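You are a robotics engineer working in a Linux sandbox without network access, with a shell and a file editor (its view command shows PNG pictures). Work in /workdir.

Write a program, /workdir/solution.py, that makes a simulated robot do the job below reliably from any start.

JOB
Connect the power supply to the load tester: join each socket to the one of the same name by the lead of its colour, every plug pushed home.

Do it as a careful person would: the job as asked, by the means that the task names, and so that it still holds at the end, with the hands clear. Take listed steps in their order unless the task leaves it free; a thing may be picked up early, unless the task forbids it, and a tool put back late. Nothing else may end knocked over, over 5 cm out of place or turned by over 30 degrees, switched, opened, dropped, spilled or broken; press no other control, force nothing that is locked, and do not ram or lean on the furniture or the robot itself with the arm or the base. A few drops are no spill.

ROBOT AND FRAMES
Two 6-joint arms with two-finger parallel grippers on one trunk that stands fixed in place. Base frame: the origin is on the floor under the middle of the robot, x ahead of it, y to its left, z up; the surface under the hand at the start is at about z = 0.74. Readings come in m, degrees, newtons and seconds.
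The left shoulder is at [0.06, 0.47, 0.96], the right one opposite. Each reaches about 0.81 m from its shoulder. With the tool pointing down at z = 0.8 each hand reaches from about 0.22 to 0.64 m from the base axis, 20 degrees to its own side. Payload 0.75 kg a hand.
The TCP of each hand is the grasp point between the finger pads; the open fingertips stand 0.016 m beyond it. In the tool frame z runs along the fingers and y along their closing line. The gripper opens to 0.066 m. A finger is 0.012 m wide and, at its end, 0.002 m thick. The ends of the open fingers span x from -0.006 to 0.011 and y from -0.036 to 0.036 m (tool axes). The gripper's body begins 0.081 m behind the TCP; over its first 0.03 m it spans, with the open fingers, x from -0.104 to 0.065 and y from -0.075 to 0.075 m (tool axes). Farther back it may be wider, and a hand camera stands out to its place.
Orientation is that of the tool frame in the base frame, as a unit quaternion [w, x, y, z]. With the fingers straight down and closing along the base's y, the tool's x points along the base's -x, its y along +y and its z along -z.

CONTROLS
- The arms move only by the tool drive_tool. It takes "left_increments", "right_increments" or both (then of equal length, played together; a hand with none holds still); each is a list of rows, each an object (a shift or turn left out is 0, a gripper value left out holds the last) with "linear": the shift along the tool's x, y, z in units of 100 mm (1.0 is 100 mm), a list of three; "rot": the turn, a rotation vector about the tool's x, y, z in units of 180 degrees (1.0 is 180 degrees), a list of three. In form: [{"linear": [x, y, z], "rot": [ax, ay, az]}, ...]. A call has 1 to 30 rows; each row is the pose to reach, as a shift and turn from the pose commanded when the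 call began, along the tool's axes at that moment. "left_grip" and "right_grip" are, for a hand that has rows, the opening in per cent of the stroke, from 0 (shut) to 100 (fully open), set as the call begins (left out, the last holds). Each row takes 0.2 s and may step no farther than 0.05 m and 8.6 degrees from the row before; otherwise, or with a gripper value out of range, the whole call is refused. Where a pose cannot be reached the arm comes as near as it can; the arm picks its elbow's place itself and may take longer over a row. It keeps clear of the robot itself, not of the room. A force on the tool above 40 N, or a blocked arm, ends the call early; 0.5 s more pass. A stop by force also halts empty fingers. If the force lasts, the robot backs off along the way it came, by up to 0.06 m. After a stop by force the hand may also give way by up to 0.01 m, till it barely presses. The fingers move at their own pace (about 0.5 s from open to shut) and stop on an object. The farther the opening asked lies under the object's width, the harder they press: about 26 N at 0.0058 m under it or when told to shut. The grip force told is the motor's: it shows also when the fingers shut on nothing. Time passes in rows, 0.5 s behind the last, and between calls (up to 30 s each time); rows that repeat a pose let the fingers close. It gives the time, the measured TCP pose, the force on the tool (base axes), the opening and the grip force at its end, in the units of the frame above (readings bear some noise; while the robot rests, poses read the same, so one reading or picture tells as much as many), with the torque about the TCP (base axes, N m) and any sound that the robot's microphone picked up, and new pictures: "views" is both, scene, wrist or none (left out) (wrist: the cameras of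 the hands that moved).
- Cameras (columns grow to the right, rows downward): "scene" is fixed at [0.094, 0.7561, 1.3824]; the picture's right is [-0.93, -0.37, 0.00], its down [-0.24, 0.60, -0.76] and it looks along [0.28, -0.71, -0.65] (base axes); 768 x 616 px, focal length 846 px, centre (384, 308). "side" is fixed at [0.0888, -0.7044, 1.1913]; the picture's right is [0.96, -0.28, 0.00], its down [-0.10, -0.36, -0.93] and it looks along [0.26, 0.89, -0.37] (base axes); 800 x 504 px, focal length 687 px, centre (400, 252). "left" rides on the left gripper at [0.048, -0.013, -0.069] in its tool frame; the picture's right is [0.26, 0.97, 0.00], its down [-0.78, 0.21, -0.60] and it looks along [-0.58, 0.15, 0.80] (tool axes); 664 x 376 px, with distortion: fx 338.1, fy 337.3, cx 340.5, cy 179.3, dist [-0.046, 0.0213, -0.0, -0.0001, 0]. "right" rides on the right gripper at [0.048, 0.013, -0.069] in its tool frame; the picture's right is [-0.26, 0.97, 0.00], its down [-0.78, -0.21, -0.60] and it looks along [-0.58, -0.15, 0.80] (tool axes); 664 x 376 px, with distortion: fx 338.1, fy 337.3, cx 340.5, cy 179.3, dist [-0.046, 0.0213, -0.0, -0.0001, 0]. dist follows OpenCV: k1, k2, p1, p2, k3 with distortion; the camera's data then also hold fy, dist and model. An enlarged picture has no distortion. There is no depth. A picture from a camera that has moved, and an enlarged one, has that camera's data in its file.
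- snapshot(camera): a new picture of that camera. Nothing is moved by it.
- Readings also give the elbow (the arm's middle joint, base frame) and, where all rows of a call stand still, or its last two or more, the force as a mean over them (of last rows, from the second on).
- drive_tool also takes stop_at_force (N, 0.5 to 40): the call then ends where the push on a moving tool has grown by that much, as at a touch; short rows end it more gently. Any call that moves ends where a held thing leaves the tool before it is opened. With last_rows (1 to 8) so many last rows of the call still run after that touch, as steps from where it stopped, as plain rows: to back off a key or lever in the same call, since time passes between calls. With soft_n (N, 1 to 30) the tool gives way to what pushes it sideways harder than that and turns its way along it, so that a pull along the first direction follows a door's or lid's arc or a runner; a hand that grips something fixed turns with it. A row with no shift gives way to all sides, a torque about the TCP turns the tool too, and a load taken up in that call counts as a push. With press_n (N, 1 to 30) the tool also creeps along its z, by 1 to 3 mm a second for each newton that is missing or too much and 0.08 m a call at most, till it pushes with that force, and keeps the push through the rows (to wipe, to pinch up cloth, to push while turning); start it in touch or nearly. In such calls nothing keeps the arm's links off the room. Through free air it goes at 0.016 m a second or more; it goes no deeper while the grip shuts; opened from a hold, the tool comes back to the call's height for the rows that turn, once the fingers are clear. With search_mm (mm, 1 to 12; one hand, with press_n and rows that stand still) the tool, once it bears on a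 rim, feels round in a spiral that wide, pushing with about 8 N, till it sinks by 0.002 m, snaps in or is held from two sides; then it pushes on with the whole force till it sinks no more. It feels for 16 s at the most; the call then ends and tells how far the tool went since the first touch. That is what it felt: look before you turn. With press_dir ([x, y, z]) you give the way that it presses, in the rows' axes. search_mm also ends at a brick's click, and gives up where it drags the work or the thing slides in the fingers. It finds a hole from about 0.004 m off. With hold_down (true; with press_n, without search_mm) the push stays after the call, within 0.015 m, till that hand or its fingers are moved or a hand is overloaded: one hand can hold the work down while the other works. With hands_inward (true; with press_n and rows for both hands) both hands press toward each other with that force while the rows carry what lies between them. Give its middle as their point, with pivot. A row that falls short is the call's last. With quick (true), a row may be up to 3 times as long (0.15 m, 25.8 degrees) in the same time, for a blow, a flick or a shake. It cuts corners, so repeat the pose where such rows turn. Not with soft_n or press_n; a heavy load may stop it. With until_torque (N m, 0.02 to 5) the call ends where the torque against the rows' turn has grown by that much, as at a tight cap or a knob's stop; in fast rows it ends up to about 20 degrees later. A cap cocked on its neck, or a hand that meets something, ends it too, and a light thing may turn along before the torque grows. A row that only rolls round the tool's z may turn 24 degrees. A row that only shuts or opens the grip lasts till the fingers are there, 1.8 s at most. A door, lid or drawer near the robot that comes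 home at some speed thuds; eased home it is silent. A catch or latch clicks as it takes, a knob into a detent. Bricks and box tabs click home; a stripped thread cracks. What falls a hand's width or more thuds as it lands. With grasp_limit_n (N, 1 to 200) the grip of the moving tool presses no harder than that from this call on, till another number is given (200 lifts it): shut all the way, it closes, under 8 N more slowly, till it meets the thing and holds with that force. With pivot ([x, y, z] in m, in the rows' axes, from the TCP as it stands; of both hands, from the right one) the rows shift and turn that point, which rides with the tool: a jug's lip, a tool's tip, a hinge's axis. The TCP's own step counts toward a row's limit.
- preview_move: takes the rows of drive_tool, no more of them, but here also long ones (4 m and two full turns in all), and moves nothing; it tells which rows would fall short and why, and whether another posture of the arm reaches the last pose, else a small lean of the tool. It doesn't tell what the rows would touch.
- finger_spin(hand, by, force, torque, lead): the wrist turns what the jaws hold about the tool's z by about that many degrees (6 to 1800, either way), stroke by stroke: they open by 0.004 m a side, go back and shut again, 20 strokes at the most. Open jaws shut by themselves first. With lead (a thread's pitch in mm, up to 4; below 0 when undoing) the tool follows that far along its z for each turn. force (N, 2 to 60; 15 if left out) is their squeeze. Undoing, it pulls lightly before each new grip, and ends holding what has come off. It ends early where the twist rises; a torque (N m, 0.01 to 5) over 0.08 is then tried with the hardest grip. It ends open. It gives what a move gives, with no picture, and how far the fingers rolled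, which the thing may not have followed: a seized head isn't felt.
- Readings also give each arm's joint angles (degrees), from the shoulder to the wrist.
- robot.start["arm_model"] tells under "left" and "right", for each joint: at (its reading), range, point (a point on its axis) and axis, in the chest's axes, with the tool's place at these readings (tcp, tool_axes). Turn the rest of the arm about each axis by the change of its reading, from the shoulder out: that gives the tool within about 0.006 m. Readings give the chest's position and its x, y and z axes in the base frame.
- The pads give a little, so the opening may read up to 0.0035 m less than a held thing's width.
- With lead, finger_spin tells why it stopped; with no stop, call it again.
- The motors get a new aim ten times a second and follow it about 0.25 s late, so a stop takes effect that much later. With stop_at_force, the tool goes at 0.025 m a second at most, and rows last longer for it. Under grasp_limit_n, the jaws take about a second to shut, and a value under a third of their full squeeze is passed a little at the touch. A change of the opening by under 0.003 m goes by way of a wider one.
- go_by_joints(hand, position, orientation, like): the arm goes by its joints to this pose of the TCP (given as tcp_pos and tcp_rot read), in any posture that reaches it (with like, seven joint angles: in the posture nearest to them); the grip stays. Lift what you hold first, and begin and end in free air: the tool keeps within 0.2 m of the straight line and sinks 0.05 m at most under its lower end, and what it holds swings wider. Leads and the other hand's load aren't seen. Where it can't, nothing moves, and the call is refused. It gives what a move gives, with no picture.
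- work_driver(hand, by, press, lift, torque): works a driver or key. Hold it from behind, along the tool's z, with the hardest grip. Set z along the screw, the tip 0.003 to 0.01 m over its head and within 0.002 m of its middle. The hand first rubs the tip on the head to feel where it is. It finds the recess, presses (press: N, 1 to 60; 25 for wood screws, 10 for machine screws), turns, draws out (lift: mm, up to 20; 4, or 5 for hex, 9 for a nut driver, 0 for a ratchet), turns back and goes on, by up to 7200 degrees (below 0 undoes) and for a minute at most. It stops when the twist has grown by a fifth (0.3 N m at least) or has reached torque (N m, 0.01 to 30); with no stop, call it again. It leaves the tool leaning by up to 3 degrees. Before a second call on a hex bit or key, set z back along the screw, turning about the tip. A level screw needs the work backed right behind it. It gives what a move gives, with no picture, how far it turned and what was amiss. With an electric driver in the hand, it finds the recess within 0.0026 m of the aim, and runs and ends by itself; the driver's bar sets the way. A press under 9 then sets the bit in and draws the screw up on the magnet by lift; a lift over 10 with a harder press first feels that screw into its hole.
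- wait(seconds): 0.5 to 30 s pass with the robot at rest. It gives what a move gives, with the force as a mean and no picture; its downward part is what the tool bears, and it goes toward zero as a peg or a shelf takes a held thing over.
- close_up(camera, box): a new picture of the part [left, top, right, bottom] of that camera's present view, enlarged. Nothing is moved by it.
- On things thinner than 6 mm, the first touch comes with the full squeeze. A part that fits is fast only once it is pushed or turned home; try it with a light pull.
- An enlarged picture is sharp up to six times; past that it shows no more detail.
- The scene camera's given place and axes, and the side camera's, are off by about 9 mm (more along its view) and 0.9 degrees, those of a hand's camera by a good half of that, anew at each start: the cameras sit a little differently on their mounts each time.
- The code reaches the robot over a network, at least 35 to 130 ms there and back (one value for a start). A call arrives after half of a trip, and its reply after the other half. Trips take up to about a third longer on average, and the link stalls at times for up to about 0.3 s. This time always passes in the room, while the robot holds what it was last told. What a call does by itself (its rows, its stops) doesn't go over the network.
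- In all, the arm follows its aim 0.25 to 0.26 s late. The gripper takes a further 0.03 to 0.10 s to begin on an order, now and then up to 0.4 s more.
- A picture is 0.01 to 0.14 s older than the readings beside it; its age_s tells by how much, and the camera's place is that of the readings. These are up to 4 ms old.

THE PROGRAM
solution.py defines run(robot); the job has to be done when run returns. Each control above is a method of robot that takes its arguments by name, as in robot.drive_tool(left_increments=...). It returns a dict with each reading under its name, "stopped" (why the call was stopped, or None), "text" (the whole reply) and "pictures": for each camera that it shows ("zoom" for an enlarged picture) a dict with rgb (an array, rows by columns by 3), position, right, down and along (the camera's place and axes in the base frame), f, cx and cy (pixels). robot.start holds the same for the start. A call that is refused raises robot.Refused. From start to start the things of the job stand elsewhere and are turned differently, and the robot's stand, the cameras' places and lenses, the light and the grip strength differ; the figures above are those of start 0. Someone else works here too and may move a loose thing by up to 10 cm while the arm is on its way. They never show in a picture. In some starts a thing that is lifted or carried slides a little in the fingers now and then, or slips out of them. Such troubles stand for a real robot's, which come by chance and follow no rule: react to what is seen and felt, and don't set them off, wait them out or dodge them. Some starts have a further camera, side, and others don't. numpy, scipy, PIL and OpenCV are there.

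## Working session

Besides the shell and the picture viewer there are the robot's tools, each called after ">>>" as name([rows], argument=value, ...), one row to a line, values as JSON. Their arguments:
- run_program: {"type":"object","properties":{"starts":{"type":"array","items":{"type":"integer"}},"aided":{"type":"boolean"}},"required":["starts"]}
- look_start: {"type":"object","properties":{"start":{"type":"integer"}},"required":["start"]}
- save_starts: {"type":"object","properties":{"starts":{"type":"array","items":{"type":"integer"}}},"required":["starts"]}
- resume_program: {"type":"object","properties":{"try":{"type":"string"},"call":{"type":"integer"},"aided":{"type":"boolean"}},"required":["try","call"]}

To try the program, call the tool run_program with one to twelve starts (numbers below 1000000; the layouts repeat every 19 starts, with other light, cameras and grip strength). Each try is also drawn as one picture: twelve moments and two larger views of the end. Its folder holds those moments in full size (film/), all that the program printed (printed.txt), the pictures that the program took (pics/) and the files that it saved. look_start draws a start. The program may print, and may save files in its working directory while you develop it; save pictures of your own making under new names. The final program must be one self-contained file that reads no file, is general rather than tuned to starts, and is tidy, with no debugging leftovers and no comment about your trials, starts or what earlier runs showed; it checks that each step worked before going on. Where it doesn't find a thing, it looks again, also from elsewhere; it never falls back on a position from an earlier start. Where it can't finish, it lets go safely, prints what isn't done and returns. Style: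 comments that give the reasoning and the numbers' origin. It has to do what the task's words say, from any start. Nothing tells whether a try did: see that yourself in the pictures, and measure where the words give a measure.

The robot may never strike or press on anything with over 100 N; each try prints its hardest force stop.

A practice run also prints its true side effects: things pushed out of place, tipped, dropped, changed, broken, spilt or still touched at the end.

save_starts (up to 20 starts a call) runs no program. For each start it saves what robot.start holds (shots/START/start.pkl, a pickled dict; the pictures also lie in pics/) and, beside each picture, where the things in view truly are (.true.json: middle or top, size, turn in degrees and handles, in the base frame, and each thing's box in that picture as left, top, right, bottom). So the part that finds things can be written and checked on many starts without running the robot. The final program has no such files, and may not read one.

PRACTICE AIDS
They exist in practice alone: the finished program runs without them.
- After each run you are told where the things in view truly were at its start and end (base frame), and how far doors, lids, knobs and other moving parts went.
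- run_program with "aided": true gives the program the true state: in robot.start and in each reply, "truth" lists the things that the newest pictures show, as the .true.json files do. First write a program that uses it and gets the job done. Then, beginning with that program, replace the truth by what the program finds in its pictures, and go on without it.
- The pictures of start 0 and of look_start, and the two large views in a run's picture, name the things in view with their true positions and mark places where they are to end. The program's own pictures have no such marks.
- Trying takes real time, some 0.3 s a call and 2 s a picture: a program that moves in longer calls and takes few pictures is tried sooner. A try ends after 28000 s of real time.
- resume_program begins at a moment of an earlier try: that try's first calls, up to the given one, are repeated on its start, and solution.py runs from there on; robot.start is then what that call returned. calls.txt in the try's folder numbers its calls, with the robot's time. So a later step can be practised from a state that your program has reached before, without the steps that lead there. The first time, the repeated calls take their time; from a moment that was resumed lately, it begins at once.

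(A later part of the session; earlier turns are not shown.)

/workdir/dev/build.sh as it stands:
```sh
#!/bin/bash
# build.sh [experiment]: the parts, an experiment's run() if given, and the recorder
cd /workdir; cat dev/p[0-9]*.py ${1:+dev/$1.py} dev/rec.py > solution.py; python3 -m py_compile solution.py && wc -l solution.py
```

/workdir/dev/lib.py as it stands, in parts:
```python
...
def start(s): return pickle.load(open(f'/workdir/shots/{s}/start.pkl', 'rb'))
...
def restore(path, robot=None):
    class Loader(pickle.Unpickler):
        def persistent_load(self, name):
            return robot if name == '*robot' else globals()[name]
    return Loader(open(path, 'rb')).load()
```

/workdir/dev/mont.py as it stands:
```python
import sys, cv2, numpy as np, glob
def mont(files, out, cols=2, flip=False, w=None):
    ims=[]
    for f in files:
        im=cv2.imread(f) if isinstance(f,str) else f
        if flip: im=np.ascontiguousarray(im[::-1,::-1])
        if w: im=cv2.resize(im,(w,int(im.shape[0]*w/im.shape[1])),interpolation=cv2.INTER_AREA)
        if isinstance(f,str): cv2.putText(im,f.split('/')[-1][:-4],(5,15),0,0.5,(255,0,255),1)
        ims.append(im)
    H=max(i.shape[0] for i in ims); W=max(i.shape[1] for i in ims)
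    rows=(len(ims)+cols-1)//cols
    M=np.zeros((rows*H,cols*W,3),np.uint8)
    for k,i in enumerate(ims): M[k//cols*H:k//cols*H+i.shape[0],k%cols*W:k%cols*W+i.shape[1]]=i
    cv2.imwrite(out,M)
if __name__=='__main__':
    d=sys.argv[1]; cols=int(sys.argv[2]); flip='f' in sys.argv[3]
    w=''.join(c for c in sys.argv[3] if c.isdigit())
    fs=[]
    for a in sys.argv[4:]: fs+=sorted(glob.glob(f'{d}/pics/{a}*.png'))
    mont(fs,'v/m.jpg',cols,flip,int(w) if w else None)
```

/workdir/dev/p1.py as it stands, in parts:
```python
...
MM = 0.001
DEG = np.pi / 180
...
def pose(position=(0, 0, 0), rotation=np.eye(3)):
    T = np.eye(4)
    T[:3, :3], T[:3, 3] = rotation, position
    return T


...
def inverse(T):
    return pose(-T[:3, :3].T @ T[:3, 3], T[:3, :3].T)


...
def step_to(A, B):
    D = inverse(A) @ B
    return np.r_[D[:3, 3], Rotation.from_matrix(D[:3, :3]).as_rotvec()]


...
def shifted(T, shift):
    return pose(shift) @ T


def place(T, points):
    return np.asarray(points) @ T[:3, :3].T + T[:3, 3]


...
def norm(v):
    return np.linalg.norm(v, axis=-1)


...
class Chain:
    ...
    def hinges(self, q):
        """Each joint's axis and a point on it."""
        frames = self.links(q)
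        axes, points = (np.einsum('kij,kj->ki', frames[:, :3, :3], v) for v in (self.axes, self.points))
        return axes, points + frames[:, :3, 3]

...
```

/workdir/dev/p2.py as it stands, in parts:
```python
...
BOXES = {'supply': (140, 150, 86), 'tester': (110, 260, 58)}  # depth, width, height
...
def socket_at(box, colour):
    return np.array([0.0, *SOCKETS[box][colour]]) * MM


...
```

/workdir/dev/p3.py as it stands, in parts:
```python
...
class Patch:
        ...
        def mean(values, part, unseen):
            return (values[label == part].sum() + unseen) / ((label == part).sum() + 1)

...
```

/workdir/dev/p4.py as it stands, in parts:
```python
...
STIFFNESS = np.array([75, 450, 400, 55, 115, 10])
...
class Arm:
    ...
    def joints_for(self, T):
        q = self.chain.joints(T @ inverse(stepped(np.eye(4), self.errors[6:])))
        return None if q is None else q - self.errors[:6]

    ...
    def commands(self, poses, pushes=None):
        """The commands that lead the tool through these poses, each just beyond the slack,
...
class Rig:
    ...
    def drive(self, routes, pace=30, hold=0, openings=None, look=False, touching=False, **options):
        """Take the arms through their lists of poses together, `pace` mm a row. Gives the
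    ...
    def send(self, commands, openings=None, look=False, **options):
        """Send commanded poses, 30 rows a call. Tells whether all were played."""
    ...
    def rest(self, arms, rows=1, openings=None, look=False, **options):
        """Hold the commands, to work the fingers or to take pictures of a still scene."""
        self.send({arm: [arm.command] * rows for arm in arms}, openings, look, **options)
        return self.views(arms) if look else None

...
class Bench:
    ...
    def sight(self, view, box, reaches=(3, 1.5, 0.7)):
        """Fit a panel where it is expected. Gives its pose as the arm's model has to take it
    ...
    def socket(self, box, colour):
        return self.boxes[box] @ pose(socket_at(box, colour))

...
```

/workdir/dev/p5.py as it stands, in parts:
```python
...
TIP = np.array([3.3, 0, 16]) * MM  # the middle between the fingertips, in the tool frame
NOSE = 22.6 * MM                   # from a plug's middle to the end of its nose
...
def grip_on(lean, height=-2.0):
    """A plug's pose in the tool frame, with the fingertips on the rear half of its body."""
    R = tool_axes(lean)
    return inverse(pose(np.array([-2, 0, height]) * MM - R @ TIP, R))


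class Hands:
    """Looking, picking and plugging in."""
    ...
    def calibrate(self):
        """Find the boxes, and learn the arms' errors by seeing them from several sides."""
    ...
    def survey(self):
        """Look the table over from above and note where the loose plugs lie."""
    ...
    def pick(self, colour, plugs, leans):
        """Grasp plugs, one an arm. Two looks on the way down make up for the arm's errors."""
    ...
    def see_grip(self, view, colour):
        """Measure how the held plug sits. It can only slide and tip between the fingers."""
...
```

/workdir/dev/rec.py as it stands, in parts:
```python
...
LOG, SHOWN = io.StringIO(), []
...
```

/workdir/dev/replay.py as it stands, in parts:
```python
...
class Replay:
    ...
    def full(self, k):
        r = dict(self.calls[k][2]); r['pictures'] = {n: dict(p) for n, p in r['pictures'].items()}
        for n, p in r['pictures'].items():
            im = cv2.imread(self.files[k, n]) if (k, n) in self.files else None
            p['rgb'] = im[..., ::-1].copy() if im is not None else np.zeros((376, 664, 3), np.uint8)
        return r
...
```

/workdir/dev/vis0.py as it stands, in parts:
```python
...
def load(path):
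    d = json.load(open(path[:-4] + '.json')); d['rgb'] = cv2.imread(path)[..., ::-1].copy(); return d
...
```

```bash
cd /workdir; for n in 9 8; do echo == $n; grep -E '^(held|rel|TRY|GOT|PUSH|grip|refit)' runs/013_start$n/log.txt | cut -c1-170 | head -48; done; grep '^P ' runs/013_start4/log.txt | cut -c1-420
```

```text
== 9
refit left [-2.   0.1  1.2  0.5  2.2 -1.7]
refit right [-2.2 -0.7 -1.   0.1  1.8  0.3]
refit left [-0.2  0.2 -0.1 -0.1  0.1 -0.1]
refit right [ 0.4 -0.2 -0.4 -0.1 -0.5 -0.2]
held left 112 125 [ 0.2  -0.44 -0.37 -0.03 -0.08  0.3 ] tip in plug [-4.1  -0.63 -1.28] lean 23.6
held right 125 125 [-0.18 -0.38 -0.4  -0.03 -0.07 -0.09] tip in plug [-2.16  0.16 -1.92] lean 23.9
held left 81 97 [ 0.32 -0.68  0.22  0.6  -0.91 -0.35] tip in plug [-4.44  0.   -1.44] lean 22.7
held right 103 125 [ 0.12  0.36  0.16  0.05 -0.1   0.09] tip in plug [-2.28 -0.19 -2.07] lean 23.8
grip left 0.0252 [ 2.   0.9 -0.4  0.3 -0.2 -0. ]
grip right 0.025 [ 0.7 -0.4 -0.6  0.1  0.1 -0.2]
held left 94 97 [ 0.17 -0.31  0.11  0.66 -1.04 -1.08] tip in plug [-4.18  0.22 -1.61] lean 22.8
held right 108 125 [-0.44  0.18  0.65  0.1  -0.45 -0.19] tip in plug [-2.3  -0.19 -2.04] lean 23.6
held left 97 97 [-0.28 -0.08  0.22  0.38  0.07  0.17] tip in plug [-3.89  0.3  -1.83] lean 22.9
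rel [-21.26   1.03   1.32   0.4    0.28   0.62]
held left 95 97 [-0.09 -0.01  0.02  0.03  0.14  0.06] tip in plug [-3.79  0.31 -1.87] lean 23.0
rel [-7.42  1.03  0.31 -0.01  0.3   0.46]
TRY 0 0 [-1.89 -0.01  0.64  0.27  0.28 -0.3 ]
GOT [ 0.14 -0.6   0.4   0.4   0.16 -0.38] [-9.1  3.6  3.1]
held left 96 97 [ 0.04  0.03  0.15  0.01 -1.14  0.32] tip in plug [-3.87  0.3  -1.94] lean 21.9
rel [-8.08  0.65  2.53  0.13 -1.18  0.32]
TRY 0 0 [-1.72 -0.11  1.2  -0.02  0.06 -0.18]
GOT [-0.44 -1.3   0.55  0.16  0.17 -0.5 ] [-9.7  5.   4. ]
held left 98 98 [ 0.02  0.12  0.08  0.14 -1.01  0.67] tip in plug [-3.92  0.22 -1.95] lean 20.8
rel [-8.38  2.02  2.22  0.02 -1.07  0.57]
TRY 1 0 [-1.57  0.53  1.34  0.1  -0.17  0.12]
GOT [ 0.03 -0.52  0.93  0.14  0.5  -0.11] [-9.4  3.5  3.5]
held left 97 99 [-0.01  0.03  0.02  0.13 -0.22  0.27] tip in plug [-3.92  0.21 -1.96] lean 20.6
rel [-7.47 -0.51  1.94  0.1  -0.18  0.27]
TRY -1 0 [-2.35 -1.19  1.42  0.04 -0.07  0.02]
GOT [-0.66 -1.15  0.17  0.51  0.6  -0.01] [-11.4   5.7   3.4]
held left 98 100 [-0.01 -0.02  0.26 -0.05 -1.81  0.09] tip in plug [-3.97  0.24 -2.09] lean 18.8
rel [-7.38  0.02  3.66 -0.27 -1.93  0.16]
TRY 0 1 [-2.26  0.45  2.16  0.14 -0.01 -0.25]
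GOT [-0.01 -1.08  1.9   0.3   0.34 -0.46] [-10.    5.3   3.6]
held left 98 100 [-0.02  0.03 -0.23  0.08  1.63  0.08] tip in plug [-3.89  0.21 -1.98] lean 20.4
rel [-7.55  0.42  0.5  -0.07  1.65  0.27]
TRY 0 -1 [-0.95 -1.3   1.1  -0.05  0.03 -0.41]
GOT [-0.51 -1.24  0.89  0.4   0.39 -0.33] [-10.3   5.8   5.5]
PUSH 4 [-0.88 -3.54 -0.37  0.62  0.72 -0.88] [-16.    7.5   7. ]
PUSH 7 [-0.87 -3.59 -0.66  0.42  0.72 -0.44] [-20.4   6.7   6.6]
PUSH 10 [-0.87 -3.69 -0.86  0.42  0.72 -0.45] [-21.    6.8   7.4]
PUSH 13 [-0.86 -3.6  -1.12  0.59  0.61 -0.76] [-25.9   7.1   6.4]
PUSH 16 [-0.86 -3.52 -1.23  0.69  0.61 -0.63] [-26.4   6.7   6.5]
PUSH 19 [-0.76 -3.65 -1.22  0.62  0.61 -0.87] [-28.4   6.    7.1]
PUSH 22 [-0.37 -3.57 -1.74  0.88  0.6  -1.06] [-31.6   5.2   5.8]
== 8
refit left [-0.8  2.6  0.6  1.7  0.   0.2]
refit right [-1.3  0.4 -1.3 -1.5 -0.1 -0.5]
refit left [ 0.1 -0.   0.1 -0.6 -0.5 -0. ]
refit right [-0.5  0.   0.8  0.4 -0.1  0. ]
held left 77 108 [ 0.18 -0.51 -0.29  0.1  -0.22  0.06] tip in plug [-1.95  1.09 -2.39] lean 23.9
held right 77 108 [-0.    0.01  0.1   0.05  0.06 -0.08] tip in plug [-1.61 -0.04 -3.14] lean 24.1
held left 81 83 [-1.22  1.02  0.95 -0.75 -0.03  0.43] tip in plug [-0.73  0.12 -3.34] lean 23.9
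held right 63 80 [-0.56  0.06 -0.17 -0.06  0.15  0.15] tip in plug [-1.04 -0.1  -2.97] lean 24.3
grip left 0.0163 [ 0.6 -0.1  1.   0.2  0.1  0.2]
grip right 0.0162 [-1.5  0.5 -0.4  0.2  0.6  0. ]
held left 0 37 [0. 0. 0. 0. 0. 0.] tip in plug [-2.59  0.   -2.97] lean 24.1
held right 68 80 [ 0.65  0.03  1.29 -0.15 -0.39 -0.13] tip in plug [-1.13 -0.02 -2.9 ] lean 24.2
held left 0 37 [0. 0. 0. 0. 0. 0.] tip in plug [-2.59  0.   -2.97] lean 24.1
rel [-145.17  170.83   50.86    0.25    0.48   83.2 ]
held left 0 37 [0. 0. 0. 0. 0. 0.] tip in plug [-2.59  0.   -2.97] lean 24.1
rel [-12.38   4.32  -4.54   0.49   0.85   0.49]
TRY 0 0 [-0.9   0.25  1.5  -0.16 -0.21 -0.11]
GOT [ 8.3   4.02  1.81 -0.49 -0.14  0.54] [-1.5  2.7  0.4]
PUSH 4 [14.71  6.26  2.66 -0.44 -0.61  0.9 ] [-2.5  2.   1.4]
PUSH 7 [17.75  7.08  3.73 -0.37 -0.52  0.69] [-4.9  1.2  1.7]
PUSH 10 [17.96  7.03  3.69 -0.72 -0.63  1.19] [-3.3 -1.1  2.7]
PUSH 13 [18.26  6.91  3.74 -0.54 -0.74  0.88] [-5.9 -1.2  3.1]
PUSH 16 [18.26  6.73  3.65 -0.62 -0.74  0.74] [-5.4 -2.8  3.7]
PUSH 19 [18.37  6.54  3.64 -0.43 -0.74  0.9 ] [-9.3 -3.5  2.1]
PUSH 22 [18.38  6.4   3.66 -0.57 -0.97  0.98] [-10.2  -4.8  -4.1]
P 0.02 24 -35 every row is in reach
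P 0.02 30 -25 every row is in reach
P 0.05 24 -35 every row is in reach
P 0.1 24 -35 every row is in reach
```

```bash
cd /workdir; for n in 12 4; do echo == $n; grep -E '^(rel|TRY|GOT|PUSH)' runs/013_start$n/log.txt | cut -c1-170 | head -48; done;  ls runs/013_start9/pics | tail -32 | tr '\n' ' '
```

```text
== 12
rel [-22.51   2.34  -4.98   0.58   1.3    0.32]
rel [-9.07  0.64 -2.96  0.01  0.77 -0.69]
TRY 0 0 [-3.57 -1.02 -0.88  0.14  0.49  0.3 ]
GOT [-2.98 -1.96 -1.43  0.56  1.06  0.18] [-16.1   4.8   4.2]
rel [-7.73  1.38  1.26  0.17 -0.07  0.02]
TRY 0 0 [-2.22  0.05  2.09 -0.04 -0.2  -0.02]
GOT [1.24 0.3  2.07 0.32 0.5  0.21] [-13.1   4.2   5.8]
PUSH 4 [5.82 0.34 1.55 0.33 0.51 0.22] [-21.8   8.4  12.4]
== 4
rel [-21.66   1.99  -2.58   0.13   0.36   0.64]
rel [-9.27  0.04 -0.51  0.15  0.16  0.1 ]
TRY 0 0 [-1.07  0.69  0.81 -0.1   0.01  0.03]
GOT [ 1.64 -0.41  0.72  0.2   0.47 -0.39] [-8.2  2.4  2.1]
PUSH 4 [ 4.19 -0.27  0.21  0.27  0.72 -0.26] [-14.6   4.    5. ]
PUSH 7 [ 7.58 -0.06  0.4   0.52  0.23 -0.33] [-10.7   1.5   0.5]
028_left.json 028_left.png 028_right.json 028_right.png 030_left.json 030_left.png 030_right.json 030_right.png 033_left.json 033_left.png 034_left.json 034_left.png 040_left.json 040_left.png 046_left.json 046_left.png 053_left.json 053_left.png 059_left.json 059_left.png 065_left.json 065_left.png 085_right.json 085_right.png 086_right.json 086_right.png 087_right.json 087_right.png 088_right.json 088_right.png 090_right.json 090_right.png 
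```

```bash
cd /workdir; python3 - <<'E'
import sys; sys.path.insert(0,'/workdir/dev')
from mont import mont; import glob,cv2
ims=[cv2.resize(cv2.imread(f'/workdir/runs/013_start9/pics/{k:03d}_left.png')[::-1,::-1][100:330,130:480],None,fx=1.8,fy=1.8,interpolation=cv2.INTER_CUBIC) for k in (33,34,46)]
ims+=[cv2.resize(cv2.imread(f)[::-1,::-1][100:330,130:480],None,fx=1.8,fy=1.8,interpolation=cv2.INTER_CUBIC) for f in sorted(glob.glob('/workdir/runs/013_start8/pics/*_left.png'))[-5:-2]]
mont(ims,'/workdir/v/m.jpg',3)
E
grep -E '^#' runs/013_start8/log.txt | sed -n 19,26p | cut -c1-220; grep -E '^(down|shut)' runs/013_start8/log.txt; python3 - <<'E'
import pickle
c=pickle.load(open('/workdir/runs/013_start8/calls.pkl','rb'))
for k in range(20,27):
    if isinstance(c[k][2],dict): print(k,c[k][0],len(c[k][1].get('left_increments',[])),[c[k][2][h] for h in ('left_tcp_pos','right_tcp_pos','left_width','right_width','left_force','right_force')])
E
```

```text
#19 t=46.5 drive_tool [0.8s]
#20 t=48.1 drive_tool [1.3s]
#21 t=49.1 drive_tool [0.8s]
#22 t=50.1 drive_tool [0.9s]
#23 t=50.9 drive_tool [3.6s] ['right', 'left']
#24 t=52.5 drive_tool [5.0s] ['right', 'left']
#25 t=54.4 drive_tool [7.7s] ['right', 'left']
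#26 t=55.4 drive_tool [1.9s] stopped: stopped in row 1 (left hand): the held thing left the tool; the commanded pose is now the measured one stopped in row 1 (left hand): the held thing left the tool; the commanded pose 
down left [ 0.1   0.58  0.72 -0.02 -0.15 -0.07] [376.91 345.27 744.15] [ 0.06 -0.45  1.1 ]
down right [ 0.08 -0.01  1.1   0.04 -0.06 -0.04] [325.28 -92.99 743.12] [ 1.31  2.53 -2.06]
shut left [ 0.95  0.21  0.64  0.27 -0.06  0.12] [377.24 344.4  743.87] [ 0.33 -0.07  0.8 ]
shut right [-1.4  -0.48  0.24  0.18 -0.58 -0.03] [324.62 -94.06 744.53] [-0.12 -0.08 -0.33]
20 drive_tool 5 [[0.3711, 0.3465, 0.761], [0.3193, -0.0906, 0.7596], 0.0261, 0.026, [0.4, 0.1, 0.8], [-1.2, -1.6, 1.7]]
21 drive_tool 0 [[0.371, 0.3466, 0.7609], [0.3195, -0.0897, 0.759], 0.0261, 0.026, [0.8, 0.4, 1.0], [0.7, 1.4, -2.5]]
22 drive_tool 0 [[0.3709, 0.3466, 0.7608], [0.3194, -0.0898, 0.7594], 0.0261, 0.026, [-0.3, -0.6, 0.9], [1.8, 2.9, -1.0]]
23 drive_tool 1 [[0.3708, 0.3467, 0.7607], [0.3194, -0.09, 0.7595], 0.0261, 0.026, [-0.5, 0.2, 1.7], [1.8, 2.3, -1.6]]
24 drive_tool 3 [[0.3711, 0.3459, 0.7604], [0.3188, -0.0909, 0.7609], 0.0163, 0.0162, [-0.6, 0.6, 0.0], [-0.5, -1.0, -0.2]]
25 drive_tool 5 [[0.3705, 0.3387, 0.8292], [0.3193, -0.0863, 0.8334], 0.0, 0.0162, [-0.3, 0.4, -2.0], [0.9, 1.0, -1.2]]
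26 drive_tool 17 [[0.3719, 0.3368, 0.8307], [0.3197, -0.0865, 0.8338], 0.0, 0.0162, [-0.1, 0.7, -0.9], [-0.3, -0.6, -0.5]]
```

View /workdir/v/m.jpg

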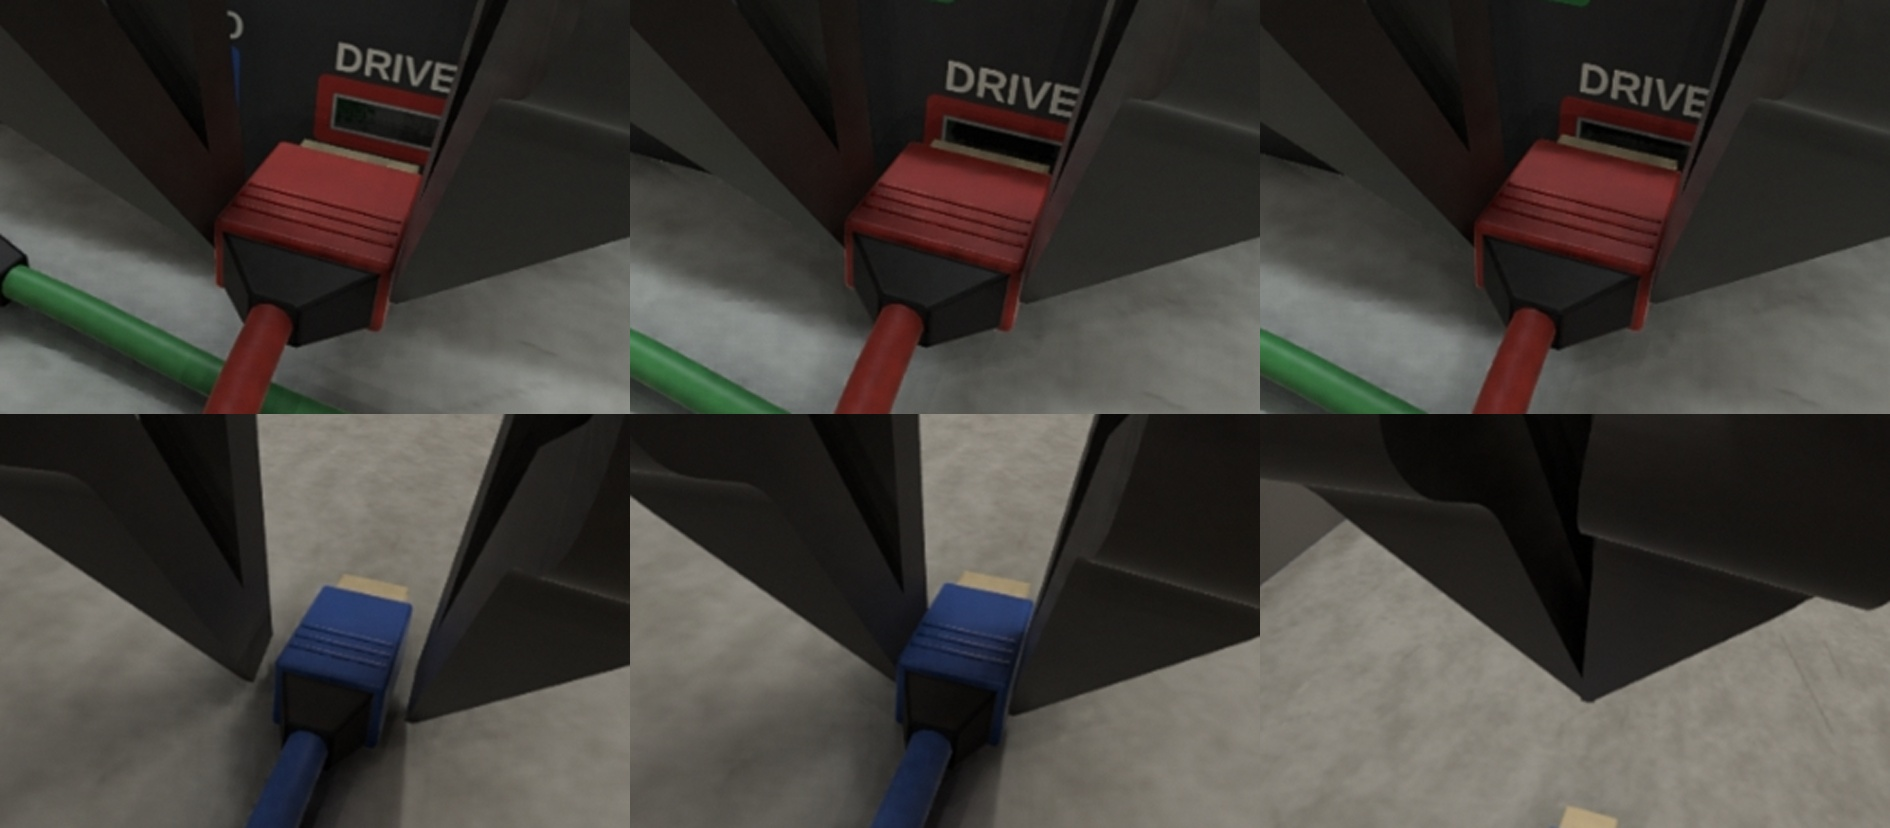

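```bash
cd /workdir; export OMP_NUM_THREADS=1 OPENBLAS_NUM_THREADS=1; python3 - <<'E'
exec(open('/workdir/dev/lib.py').read())
T={s:start(s)['left_tcp_pos']+start(s)['right_tcp_pos'] for s in range(19)}
json.dump(T,open('dev/starts.json','w'))
H=restore(glob.glob('runs/010_start9/cp_*.pkl')[0])
for a,b in zip(H.arms,BOXES):
    S=H.bench.socket(b,'red'); T=S@pose((-NOSE,0,0))@inverse(grip_on(24*DEG)); q=a.joints_for(T)
    ax,pt=a.chain.hinges(q); J=np.cross(ax,place(T,TIP)-pt); C=J.T@(J/STIFFNESS[:,None])
    print(a.hand,'C mm/N\n',C*1000,'\nK N/mm\n',np.linalg.inv(C)/1000,'\nJ\n',J, a.slack/DEG, a.slack*STIFFNESS)
E
cat >> dev/rec.py <<'E'


def which_start(robot):
    import json
    T = json.load(open('/workdir/dev/starts.json'))
    return int(min(T, key=lambda s: norm(np.array(T[s]) - np.r_[robot.start['left_tcp_pos'], robot.start['right_tcp_pos']])))
E
cat > dev/e13.py <<'E'


def run(robot):
    H = Hands(robot); rig, bench = H.rig, H.bench
    H.calibrate(); H.survey(); H.overview = []
    n = which_start(robot)
    colour = {9: 'red', 1: 'red', 12: 'green', 8: 'blue', 6: 'yellow', 10: 'green', 2: 'red', 0: 'blue'}[n]
    rng = np.random.default_rng(n)
    plugs = dict(zip(H.arms, H.lying[colour])); leans = {a: 24 * DEG for a in H.arms}
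    H.pick(colour, plugs, leans)
    box = dict(zip(H.arms, BOXES))
    def at(arm, x, y=0, z=0):
        return S[arm] @ pose((-NOSE + x * MM, y * MM, z * MM)) @ inverse(arm.grip)
    S = {a: bench.socket(box[a], colour) for a in H.arms}
    views = rig.drive({a: [shifted(a.tool, (0, s * 0.005, 0.07))] for a, s in zip(H.arms, (-1, 1))}, pace=15, look=True)
    for v in views.values(): H.see_grip(v, colour)
    rig.drive({a: [at(a, -30, 0, 50), at(a, -20)] for a in H.arms}, pace=20)
    def rel(a): return step_to(S[a], a.tool @ a.grip @ pose((NOSE, 0, 0))) / U
    def look(views):
        for a, v in views.items():
            H.see_grip(v, colour)
            S[a] = bench.sight(v, box[a])[0] @ pose(socket_at(box[a], colour))
    look(rig.rest(H.arms, look=True))
    def push(xs, Fs, yz):
        rig.send({a: a.commands([at(a, x + yz[a][0], *yz[a][1:]) for x in xs], np.array(Fs, float) @ S[a][:3, :3].T) for a in H.arms})
    for k in range(24):
        policy = 'ABC'[k % 3]
        off = {a: (0, rng.uniform(-1.8, 1.8), rng.uniform(-0.3, 2.9)) for a in H.arms}
        look(rig.drive({a: [at(a, -8, *off[a][1:])] for a in H.arms}, pace=4, hold=1, look=True))
        rig.drive({a: [at(a, -4.5, *off[a][1:])] for a in H.arms}, pace=2, hold=1)
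        rig.drive({a: [at(a, -1.8, *off[a][1:])] for a in H.arms}, pace=2, hold=1)
        rec = {a: [rel(a)[:3]] for a in H.arms}
        if policy == 'A': push((0, 1.5, 3, 4, 4, 4), [(f, 0, 0) for f in (0, 0, 1, 2, 3, 3)], off)
        else: push((-0.5, 0, 0.3, 0.5, 0.5), [(f, 0, 0) for f in (0, 1.5, 4, 7, 7)], off)
        for a in H.arms: rec[a] += [rel(a)[:3], a.force]
        here = {a: rel(a)[:3] for a in H.arms}
        if policy == 'C': push([1.2] * 6, [(9, 2.5, 0), (9, 2.5, 2.5), (9, -2.5, 2.5), (9, -2.5, -2.5), (9, 2.5, -2.5), (9, 0, 0)], here)
        else: push([1.2] * 2, [(9, 0, 0)] * 2, here)
        for a in H.arms: print('T', n, colour, a.hand, policy, *np.r_[off[a][1:], np.concatenate(rec[a]), rel(a)[:3], a.force].round(2), rig.reply.get('heard'), file=LOG)
        here = {a: rel(a)[:3] for a in H.arms}
        push([0, -1, -2.5, -4], [(0, 0, 0), (-1, 0, 0), (-1, 0, 0), (0, 0, 0)], here)
        rig.drive({a: [at(a, -14, *off[a][1:])] for a in H.arms}, pace=5, hold=1, touching=True)
        if min(a.opening for a in H.arms) < 0.008: break
E
dev/build.sh e13
```

```text
left C mm/N
 [[ 1.91  1.43  0.44]
 [ 1.43  2.67 -0.38]
 [ 0.44 -0.38  0.81]] 
K N/mm
 [[ 1.71 -1.13 -1.47]
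 [-1.13  1.15  1.16]
 [-1.47  1.16  2.59]] 
J
 [[-0.33 -0.39 -0.  ]
 [-0.13  0.14 -0.51]
 [-0.27  0.29 -0.28]
 [-0.11 -0.04 -0.04]
 [-0.06  0.2  -0.03]
 [ 0.   -0.    0.  ]] [0.08 0.64 0.47 0.18 0.24 0.19] [0.11 5.04 3.25 0.18 0.47 0.03]
right C mm/N
 [[ 1.61 -1.2   0.45]
 [-1.2   2.68  0.37]
 [ 0.45  0.37  0.74]] 
K N/mm
 [[ 1.9   1.08 -1.67]
 [ 1.08  1.01 -1.15]
 [-1.67 -1.15  2.91]] 
J
 [[-0.29  0.39  0.  ]
 [-0.14 -0.13 -0.48]
 [-0.3  -0.28 -0.27]
 [-0.09  0.04 -0.04]
 [-0.07 -0.2  -0.03]
 [ 0.    0.    0.  ]] [0.09 0.75 0.48 0.22 0.27 0.16] [0.11 5.88 3.33 0.21 0.55 0.03]
1121 solution.py
```

>>> run_program(starts=[9,1,12,6,10,2], aided=true)

```text
start 9: the program ran to its end; ended at 294 s after 193 calls; force stops 0; side effects: wr drive plug supply is still touched; wr drive plug tester is still touched; picture: runs/014_start9/film.png
truly, at the start (base frame, m): orange test lead middle [0.247, 0.028, 0.744]; orange block plug middle [0.245, 0.249, 0.746], turned 0.0 degrees; orange block plug middle [0.249, -0.193, 0.746], turned -180.0 degrees; blue test lead middle [0.278, 0.106, 0.744]; blue block plug middle [0.269, 0.327, 0.746], turned 2.0 degrees; blue block plug middle [0.288, -0.114, 0.746], turned -178.0 degrees; red test lead middle [0.325, -0.024, 0.744]; red block plug middle [0.343, 0.196, 0.746], turned -5.0 degrees; red block plug middle [0.306, -0.244, 0.746], turned 175.0 degrees; yellow test lead middle [0.391, 0.127, 0.744]; yellow block plug middle [0.405, 0.348, 0.746], turned -4.0 degrees; yellow block plug middle [0.385, -0.094, 0.746], turned 178.0 degrees; green test lead middle [0.411, -0.003, 0.744]; green block plug middle [0.419, 0.218, 0.747], turned 86.0 degrees; green block plug middle [0.419, -0.223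, 0.747], turned 92.0 degrees
truly, at the end (base frame, m): orange test lead middle [0.247, 0.028, 0.744]; orange block plug middle [0.245, 0.249, 0.746], turned 0.0 degrees; orange block plug middle [0.249, -0.193, 0.746], turned -180.0 degrees; blue test lead middle [0.278, 0.106, 0.744]; blue block plug middle [0.269, 0.327, 0.746], turned 2.0 degrees; blue block plug middle [0.288, -0.114, 0.746], turned -178.0 degrees; red test lead middle [0.36, -0.018, 0.757]; red block plug middle [0.437, 0.144, 0.767], turned -90.0 degrees; red block plug middle [0.438, -0.18, 0.763], turned -89.0 degrees; yellow test lead middle [0.391, 0.127, 0.744]; yellow block plug middle [0.405, 0.348, 0.746], turned -4.0 degrees; yellow block plug middle [0.385, -0.094, 0.746], turned 178.0 degrees; green test lead middle [0.411, -0.003, 0.744]; green block plug middle [0.419, 0.218, 0.747], turned 86.0 degrees; green block plug middle [0.419, -0.223, 0.747], turned 92.0 degrees; star key cap middle [0.584, 0.488, 0.754], turned -90.0 degrees

start 1: the program ran to its end; ended at 294 s after 195 calls; force stops 0; side effects: wr drive plug supply is still touched; wr drive plug tester is still touched; picture: runs/014_start1/film.png
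truly, at the start (base frame, m): orange test lead middle [0.274, 0.04, 0.744]; orange block plug middle [0.262, 0.261, 0.746], turned 3.0 degrees; orange block plug middle [0.287, -0.18, 0.746], turned -177.0 degrees; blue test lead middle [0.334, 0.017, 0.744]; blue block plug middle [0.322, 0.238, 0.746], turned 3.0 degrees; blue block plug middle [0.347, -0.203, 0.746], turned -177.0 degrees; red test lead middle [0.38, -0.024, 0.744]; red block plug middle [0.37, 0.197, 0.746], turned 3.0 degrees; red block plug middle [0.39, -0.245, 0.746], turned -177.0 degrees; yellow test lead middle [0.445, 0.133, 0.744]; yellow block plug middle [0.459, 0.354, 0.746], turned -4.0 degrees; yellow block plug middle [0.431, -0.087, 0.746], turned 176.0 degrees; green test lead middle [0.507, 0.023, 0.744]; green block plug middle [0.509, 0.244, 0.746], turned -1.0 degrees; green block plug middle [0.505, -0.198, 0.746], turned 179.0 degrees
truly, at the end (base frame, m): orange test lead middle [0.274, 0.04, 0.744]; orange block plug middle [0.262, 0.261, 0.746], turned 3.0 degrees; orange block plug middle [0.287, -0.18, 0.746], turned -177.0 degrees; blue test lead middle [0.334, 0.017, 0.744]; blue block plug middle [0.322, 0.238, 0.746], turned 3.0 degrees; blue block plug middle [0.347, -0.203, 0.746], turned -177.0 degrees; red test lead middle [0.408, -0.018, 0.754]; red block plug middle [0.487, 0.143, 0.764], turned -90.0 degrees; red block plug middle [0.485, -0.179, 0.766], turned -89.0 degrees; yellow test lead middle [0.445, 0.133, 0.744]; yellow block plug middle [0.459, 0.354, 0.746], turned -4.0 degrees; yellow block plug middle [0.431, -0.087, 0.746], turned 176.0 degrees; green test lead middle [0.507, 0.023, 0.744]; green block plug middle [0.509, 0.244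, 0.746], turned -1.0 degrees; green block plug middle [0.505, -0.198, 0.746], turned 179.0 degrees; one key cap middle [0.55, 0.488, 0.754], turned -90.0 degrees

start 12: the program ran to its end; ended at 299 s after 194 calls; force stops 0; side effects: wr sense plug supply is still touched; wr sense plug tester is still touched; picture: runs/014_start12/film.png
truly, at the start (base frame, m): orange test lead middle [0.273, 0.053, 0.744]; orange block plug middle [0.284, 0.274, 0.746], turned -3.0 degrees; orange block plug middle [0.261, -0.167, 0.746], turned 177.0 degrees; blue test lead middle [0.373, 0.124, 0.744]; blue block plug middle [0.383, 0.344, 0.746], turned -3.0 degrees; blue block plug middle [0.369, -0.097, 0.746], turned -179.0 degrees; red test lead middle [0.351, 0.029, 0.744]; red block plug middle [0.362, 0.25, 0.746], turned -2.0 degrees; red block plug middle [0.348, -0.192, 0.746], turned -177.0 degrees; yellow test lead middle [0.51, 0.163, 0.744]; yellow block plug middle [0.515, 0.384, 0.746], turned -1.0 degrees; yellow block plug middle [0.505, -0.058, 0.746], turned 179.0 degrees; green test lead middle [0.448, 0.097, 0.744]; green block plug middle [0.452, 0.318, 0.746], turned -1.0 degrees; green block plug middle [0.444, -0.124, 0.746], turned 179.0 degrees; one key cap middle [0.55, 0.538, 0.754], turned -90.0 degrees
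truly, at the end (base frame, m): orange test lead middle [0.273, 0.053, 0.744]; orange block plug middle [0.284, 0.274, 0.746], turned -3.0 degrees; orange block plug middle [0.261, -0.167, 0.746], turned 177.0 degrees; blue test lead middle [0.373, 0.124, 0.744]; blue block plug middle [0.383, 0.344, 0.746], turned -3.0 degrees; blue block plug middle [0.369, -0.097, 0.746], turned -179.0 degrees; red test lead middle [0.351, 0.029, 0.744]; red block plug middle [0.362, 0.25, 0.746], turned -2.0 degrees; red block plug middle [0.348, -0.192, 0.746], turned -177.0 degrees; yellow test lead middle [0.51, 0.163, 0.744]; yellow block plug middle [0.515, 0.384, 0.746], turned -1.0 degrees; yellow block plug middle [0.505, -0.058, 0.746], turned 179.0 degrees; green test lead middle [0.397, 0.069, 0.77]; green block plug middle [0.486, 0.214, 0.801], turned -90.0 degrees; green block plug middle [0.485, -0.079, 0.765], turned -90.0 degrees; one key cap middle [0.55, 0.538, 0.754], turned -90.0 degrees

start 6: the program ran to its end; ended at 302 s after 195 calls; force stops 0; side effects: wr cpu plug supply is still touched; wr cpu plug tester is still touched; picture: runs/014_start6/film.png
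truly, at the start (base frame, m): orange test lead middle [0.236, -0.06, 0.744]; orange block plug middle [0.247, 0.16, 0.746], turned -3.0 degrees; orange block plug middle [0.224, -0.281, 0.746], turned 177.0 degrees; blue test lead middle [0.266, -0.124, 0.744]; blue block plug middle [0.278, 0.097, 0.746], turned -3.0 degrees; blue block plug middle [0.254, -0.344, 0.746], turned 177.0 degrees; red test lead middle [0.452, 0.039, 0.744]; red block plug middle [0.434, 0.258, 0.746], turned 13.0 degrees; red block plug middle [0.439, -0.181, 0.746], turned 176.0 degrees; yellow test lead middle [0.36, -0.101, 0.744]; yellow block plug middle [0.367, 0.12, 0.746], turned -2.0 degrees; yellow block plug middle [0.353, -0.322, 0.746], turned 178.0 degrees; green test lead middle [0.414, -0.114, 0.744]; green block plug middle [0.389, 0.105, 0.746], turned 13.0 degrees; green block plug middle [0.419, -0.334, 0.746], turned -179.0 degrees; one key cap middle [0.5, 0.388, 0.754], turned -90.0 degrees
truly, at the end (base frame, m): orange test lead middle [0.236, -0.06, 0.744]; orange block plug middle [0.247, 0.16, 0.746], turned -3.0 degrees; orange block plug middle [0.224, -0.281, 0.746], turned 177.0 degrees; blue test lead middle [0.266, -0.124, 0.744]; blue block plug middle [0.278, 0.097, 0.746], turned -3.0 degrees; blue block plug middle [0.254, -0.344, 0.746], turned 177.0 degrees; red test lead middle [0.452, 0.039, 0.744]; red block plug middle [0.434, 0.258, 0.746], turned 13.0 degrees; red block plug middle [0.439, -0.181, 0.746], turned 176.0 degrees; yellow test lead middle [0.334, -0.011, 0.781]; yellow block plug middle [0.435, 0.11, 0.8], turned -90.0 degrees; yellow block plug middle [0.435, -0.133, 0.767], turned -90.0 degrees; green test lead middle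 [0.415, -0.116, 0.744]; green block plug middle [0.391, 0.103, 0.746], turned 12.0 degrees; green block plug middle [0.419, -0.337, 0.746], turned -180.0 degrees; one key cap middle [0.5, 0.388, 0.754], turned -90.0 degrees

start 10: the program ran to its end; ended at 295 s after 195 calls; force stops 0; side effects: wr sense plug supply is still touched; wr sense plug tester is still touched; picture: runs/014_start10/film.png
truly, at the start (base frame, m): orange test lead middle [0.233, -0.032, 0.744]; orange block plug middle [0.223, 0.189, 0.746], turned 2.0 degrees; orange block plug middle [0.242, -0.253, 0.746], turned -177.0 degrees; blue test lead middle [0.286, 0.109, 0.744]; blue block plug middle [0.271, 0.329, 0.746], turned 4.0 degrees; blue block plug middle [0.3, -0.112, 0.746], turned -176.0 degrees; red test lead middle [0.321, -0.018, 0.744]; red block plug middle [0.327, 0.202, 0.746], turned -2.0 degrees; red block plug middle [0.315, -0.239, 0.746], turned 178.0 degrees; yellow test lead middle [0.446, 0.08, 0.744]; yellow block plug middle [0.443, 0.301, 0.746], turned 1.0 degrees; yellow block plug middle [0.449, -0.141, 0.746], turned -179.0 degrees; green test lead middle [0.416, -0.003, 0.744]; green block plug middle [0.408, 0.218, 0.746], turned 2.0 degrees; green block plug middle [0.423, -0.224, 0.746], turned -178.0 degrees
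truly, at the end (base frame, m): orange test lead middle [0.233, -0.032, 0.744]; orange block plug middle [0.223, 0.189, 0.746], turned 2.0 degrees; orange block plug middle [0.242, -0.253, 0.746], turned -177.0 degrees; blue test lead middle [0.286, 0.109, 0.744]; blue block plug middle [0.271, 0.329, 0.746], turned 4.0 degrees; blue block plug middle [0.3, -0.112, 0.746], turned -176.0 degrees; red test lead middle [0.321, -0.018, 0.744]; red block plug middle [0.327, 0.202, 0.746], turned -2.0 degrees; red block plug middle [0.315, -0.239, 0.746], turned 178.0 degrees; yellow test lead middle [0.446, 0.08, 0.744]; yellow block plug middle [0.443, 0.301, 0.746], turned 1.0 degrees; yellow block plug middle [0.449, -0.141, 0.746], turned -179.0 degrees; green test lead middle [0.349, 0.018, 0.77]; green block plug middle [0.438, 0.163, 0.802], turned -91.0 degrees; green block plug middle [0.436, -0.129, 0.765], turned -90.0 degrees; star key cap middle [0.584, 0.488, 0.754], turned -90.0 degrees

start 2: the program ran to its end; ended at 292 s after 193 calls; force stops 0; side effects: wr drive plug supply is still touched; wr drive plug tester is still touched; picture: runs/014_start2/film.png
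truly, at the start (base frame, m): orange test lead middle [0.281, 0.045, 0.744]; orange block plug middle [0.271, 0.266, 0.746], turned 3.0 degrees; orange block plug middle [0.292, -0.175, 0.746], turned -177.0 degrees; blue test lead middle [0.404, 0.138, 0.744]; blue block plug middle [0.453, 0.353, 0.747], turned -12.0 degrees; blue block plug middle [0.357, -0.078, 0.75], turned 168.0 degrees; red test lead middle [0.354, -0.028, 0.744]; red block plug middle [0.375, 0.192, 0.746], turned -6.0 degrees; red block plug middle [0.335, -0.248, 0.746], turned 174.0 degrees; yellow test lead middle [0.504, -0.025, 0.744]; yellow block plug middle [0.505, 0.196, 0.746], turned 1.0 degrees; yellow block plug middle [0.499, -0.246, 0.746], turned 179.0 degrees; green test lead middle [0.471, 0.092, 0.744]; green block plug middle [0.489, 0.313, 0.746], turned -5.0 degrees; green block plug middle [0.452, -0.128, 0.746], turned 175.0 degrees
truly, at the end (base frame, m): orange test lead middle [0.281, 0.045, 0.744]; orange block plug middle [0.271, 0.266, 0.746], turned 3.0 degrees; orange block plug middle [0.292, -0.175, 0.746], turned -177.0 degrees; blue test lead middle [0.405, 0.138, 0.744]; blue block plug middle [0.453, 0.353, 0.746], turned -13.0 degrees; blue block plug middle [0.359, -0.079, 0.746], turned 168.0 degrees; red test lead middle [0.406, -0.018, 0.758]; red block plug middle [0.485, 0.143, 0.765], turned -91.0 degrees; red block plug middle [0.484, -0.178, 0.768], turned -89.0 degrees; yellow test lead middle [0.504, -0.025, 0.744]; yellow block plug middle [0.505, 0.196, 0.746], turned 1.0 degrees; yellow block plug middle [0.499, -0.246, 0.746], turned 179.0 degrees; green test lead middle [0.471, 0.092, 0.744]; green block plug middle [0.489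, 0.313, 0.746], turned -5.0 degrees; green block plug middle [0.452, -0.128, 0.746], turned 175.0 degrees; one key cap middle [0.55, 0.488, 0.754], turned -90.0 degrees
```

```bash
cd /workdir; export OMP_NUM_THREADS=1 OPENBLAS_NUM_THREADS=1; cat > dev/t15.py <<'E'
import glob,sys,numpy as np,cv2
np.set_printoptions(precision=1,suppress=True,linewidth=200)
rows=[]
for f in sorted(glob.glob(f'/workdir/runs/{sys.argv[1]}_*/log.txt')):
    for l in open(f):
        if l.startswith('T '):
            p=l.split(); rows.append((p[1],p[2],p[3],p[4],np.array(p[5:22],float),p[22]))
for hand in ('left','right'):
    for pol in sorted({r[3] for r in rows}):
        V=np.array([r[4] for r in rows if r[2]==hand and r[3]==pol])
        print(hand,pol,len(V),'aim err',(V[:,3:5]-V[:,0:2]).mean(0),(V[:,3:5]-V[:,0:2]).std(0),'x0',V[:,2].mean().round(1),V[:,2].std().round(1),'drift',(V[:,6:8]-V[:,3:5]).mean(0),'F1',V[:,8:11].mean(0),'F2',V[:,14:17].mean(0),'in',(V[:,11]>1.5).mean().round(2), 'snap',sum(r[5]!='None' for r in rows if r[2]==hand and r[3]==pol))
keys=sorted({(r[0],r[1],r[2]) for r in rows},key=lambda k:(k[2],k[0]))
ims=[]
for k in keys:
    im=np.full((300,300,3),255,np.uint8); px=lambda y,z:(int(150-y*40),int(200-z*40))
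    cv2.line(im,px(0,-3),px(0,5),(200,200,200)); cv2.line(im,px(-4,0),px(4,0),(200,200,200)); cv2.rectangle(im,(0,0),(299,299),(0,0,0))
    V=[]
    for r in rows:
        if r[:3]==k:
            v=r[4]; V.append(v); c=(0,160,0) if v[11]>1.5 else (0,140,255) if v[11]>0.3 else (0,0,255)
            cv2.putText(im,r[3],tuple(np.array(px(v[3],v[4]))+(-5,5)),0,0.5,c,2); cv2.line(im,px(v[3],v[4]),px(v[12],v[13]),c,1); cv2.circle(im,px(v[12],v[13]),2,c,-1)
    cv2.putText(im,' '.join(k),(5,15),0,0.5,(0,0,0),1); ims.append(im); V=np.array(V)
    print(k,np.sort(V[:,11]))
sys.path.insert(0,'/workdir/dev'); from mont import mont; mont(ims,'/workdir/v/m.png',6)
E
python3 dev/t15.py 014
```

```text
left A 48 aim err [-0.2 -0.1] [0.8 0.6] x0 -2.3 0.6 drift [-0.8 -0.8] F1 [-10.8   4.7   4. ] F2 [-9.2 -0.2  1.9] in 0.52 snap 0
left B 48 aim err [-0.4 -0.1] [0.7 0.6] x0 -2.4 0.5 drift [-0.1 -0.3] F1 [-9.5  1.5  1.2] F2 [-10.9   1.5   2.2] in 0.48 snap 0
left C 48 aim err [-0.3 -0.2] [0.7 0.5] x0 -2.2 0.6 drift [-0.2 -0.1] F1 [-8.5  1.1  0.7] F2 [-10.2   0.6   1.6] in 0.73 snap 1
right A 48 aim err [0.1 0. ] [0.8 0.6] x0 -2.1 0.5 drift [ 0.6 -0.6] F1 [-9.9 -4.4  4. ] F2 [-7.7  1.5  1.4] in 0.73 snap 0
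right B 48 aim err [ 0.1 -0.1] [0.6 0.5] x0 -2.1 0.6 drift [ 0.  -0.1] F1 [-8.  -0.9  0.2] F2 [-10.2  -0.9   0.8] in 0.65 snap 0
right C 48 aim err [ 0.2 -0. ] [0.7 0.5] x0 -2.1 0.6 drift [-0.1 -0.2] F1 [-8.1 -0.9  0.5] F2 [-10.3  -0.9   1.9] in 0.81 snap 1
('1', 'red', 'left') [-2.3 -2.1 -1.9 -0.7  0.6  0.9  1.1  1.3  1.4  1.6  1.6  1.6  1.7  1.7  1.7  1.7  1.9  2.   2.   2.2  2.4  2.4  2.6  2.7]
('10', 'green', 'left') [-3.3 -3.  -2.9 -2.4 -2.2 -2.  -1.9 -0.7  0.2  0.3  0.4  0.9  1.   1.3  1.3  1.4  1.6  1.7  1.9  2.   2.   2.6  3.   5.5]
('12', 'green', 'left') [-3.6 -2.9 -2.6 -2.1 -1.9 -1.5 -1.4 -1.3 -1.1  0.7  1.2  1.6  1.8  1.9  1.9  2.1  2.1  2.2  2.4  2.6  2.9  2.9  3.1  4.7]
('2', 'red', 'left') [-0.8 -0.5 -0.5 -0.5 -0.5 -0.4 -0.1  1.   1.1  1.8  2.1  2.1  2.5  2.5  2.7  2.8  2.9  3.   3.   3.4  3.6  3.6  3.6  5.2]
('6', 'yellow', 'left') [-0.4 -0.3 -0.1  0.2  0.3  0.5  0.5  0.9  1.2  1.4  1.5  1.5  1.8  1.8  2.   2.2  2.5  2.6  2.6  2.8  2.9  3.1  3.2  3.3]
('9', 'red', 'left') [-0.8 -0.7  0.5  0.6  0.9  0.9  1.7  2.1  2.1  2.1  2.3  2.3  2.4  2.4  2.5  2.5  2.6  2.6  2.7  2.8  2.9  2.9  3.   3.1]
('1', 'red', 'right') [-1.   0.4  1.2  1.2  1.5  2.   2.1  2.3  2.3  2.3  2.3  2.5  2.6  2.6  2.6  2.6  2.7  2.7  2.8  2.8  2.8  3.1  3.6  3.6]
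('10', 'green', 'right') [-2.8 -2.7 -1.6 -0.3  1.1  1.6  1.8  2.1  2.2  2.2  2.4  2.4  2.4  2.5  2.5  2.7  2.9  2.9  3.   3.2  3.2  3.4  3.4  3.4]
('12', 'green', 'right') [0.5 1.6 2.1 2.4 2.9 2.9 2.9 3.1 3.1 3.2 3.4 3.5 3.6 3.6 3.7 3.8 3.8 3.8 3.8 3.8 4.3 4.4 4.5 4.9]
('2', 'red', 'right') [-0.4  0.2  0.7  2.1  2.1  2.5  2.5  2.6  2.9  2.9  3.   3.   3.1  3.1  3.2  3.3  3.3  3.3  3.6  3.7  3.7  3.7  3.8  3.8]
('6', 'yellow', 'right') [-0.8 -0.7 -0.3  0.8  1.   1.4  1.6  1.9  2.2  2.4  2.4  2.4  2.5  2.6  2.8  3.   3.   3.3  3.4  3.4  3.4  3.5  3.6  4.2]
('9', 'red', 'right') [-2.8 -2.6 -2.6 -2.5 -2.5 -2.4 -2.4 -2.4 -2.2 -2.2 -2.2 -2.1  0.8  0.8  1.   1.2  1.2  1.3  1.3  1.7  1.7  1.7  1.8  1.8]
```

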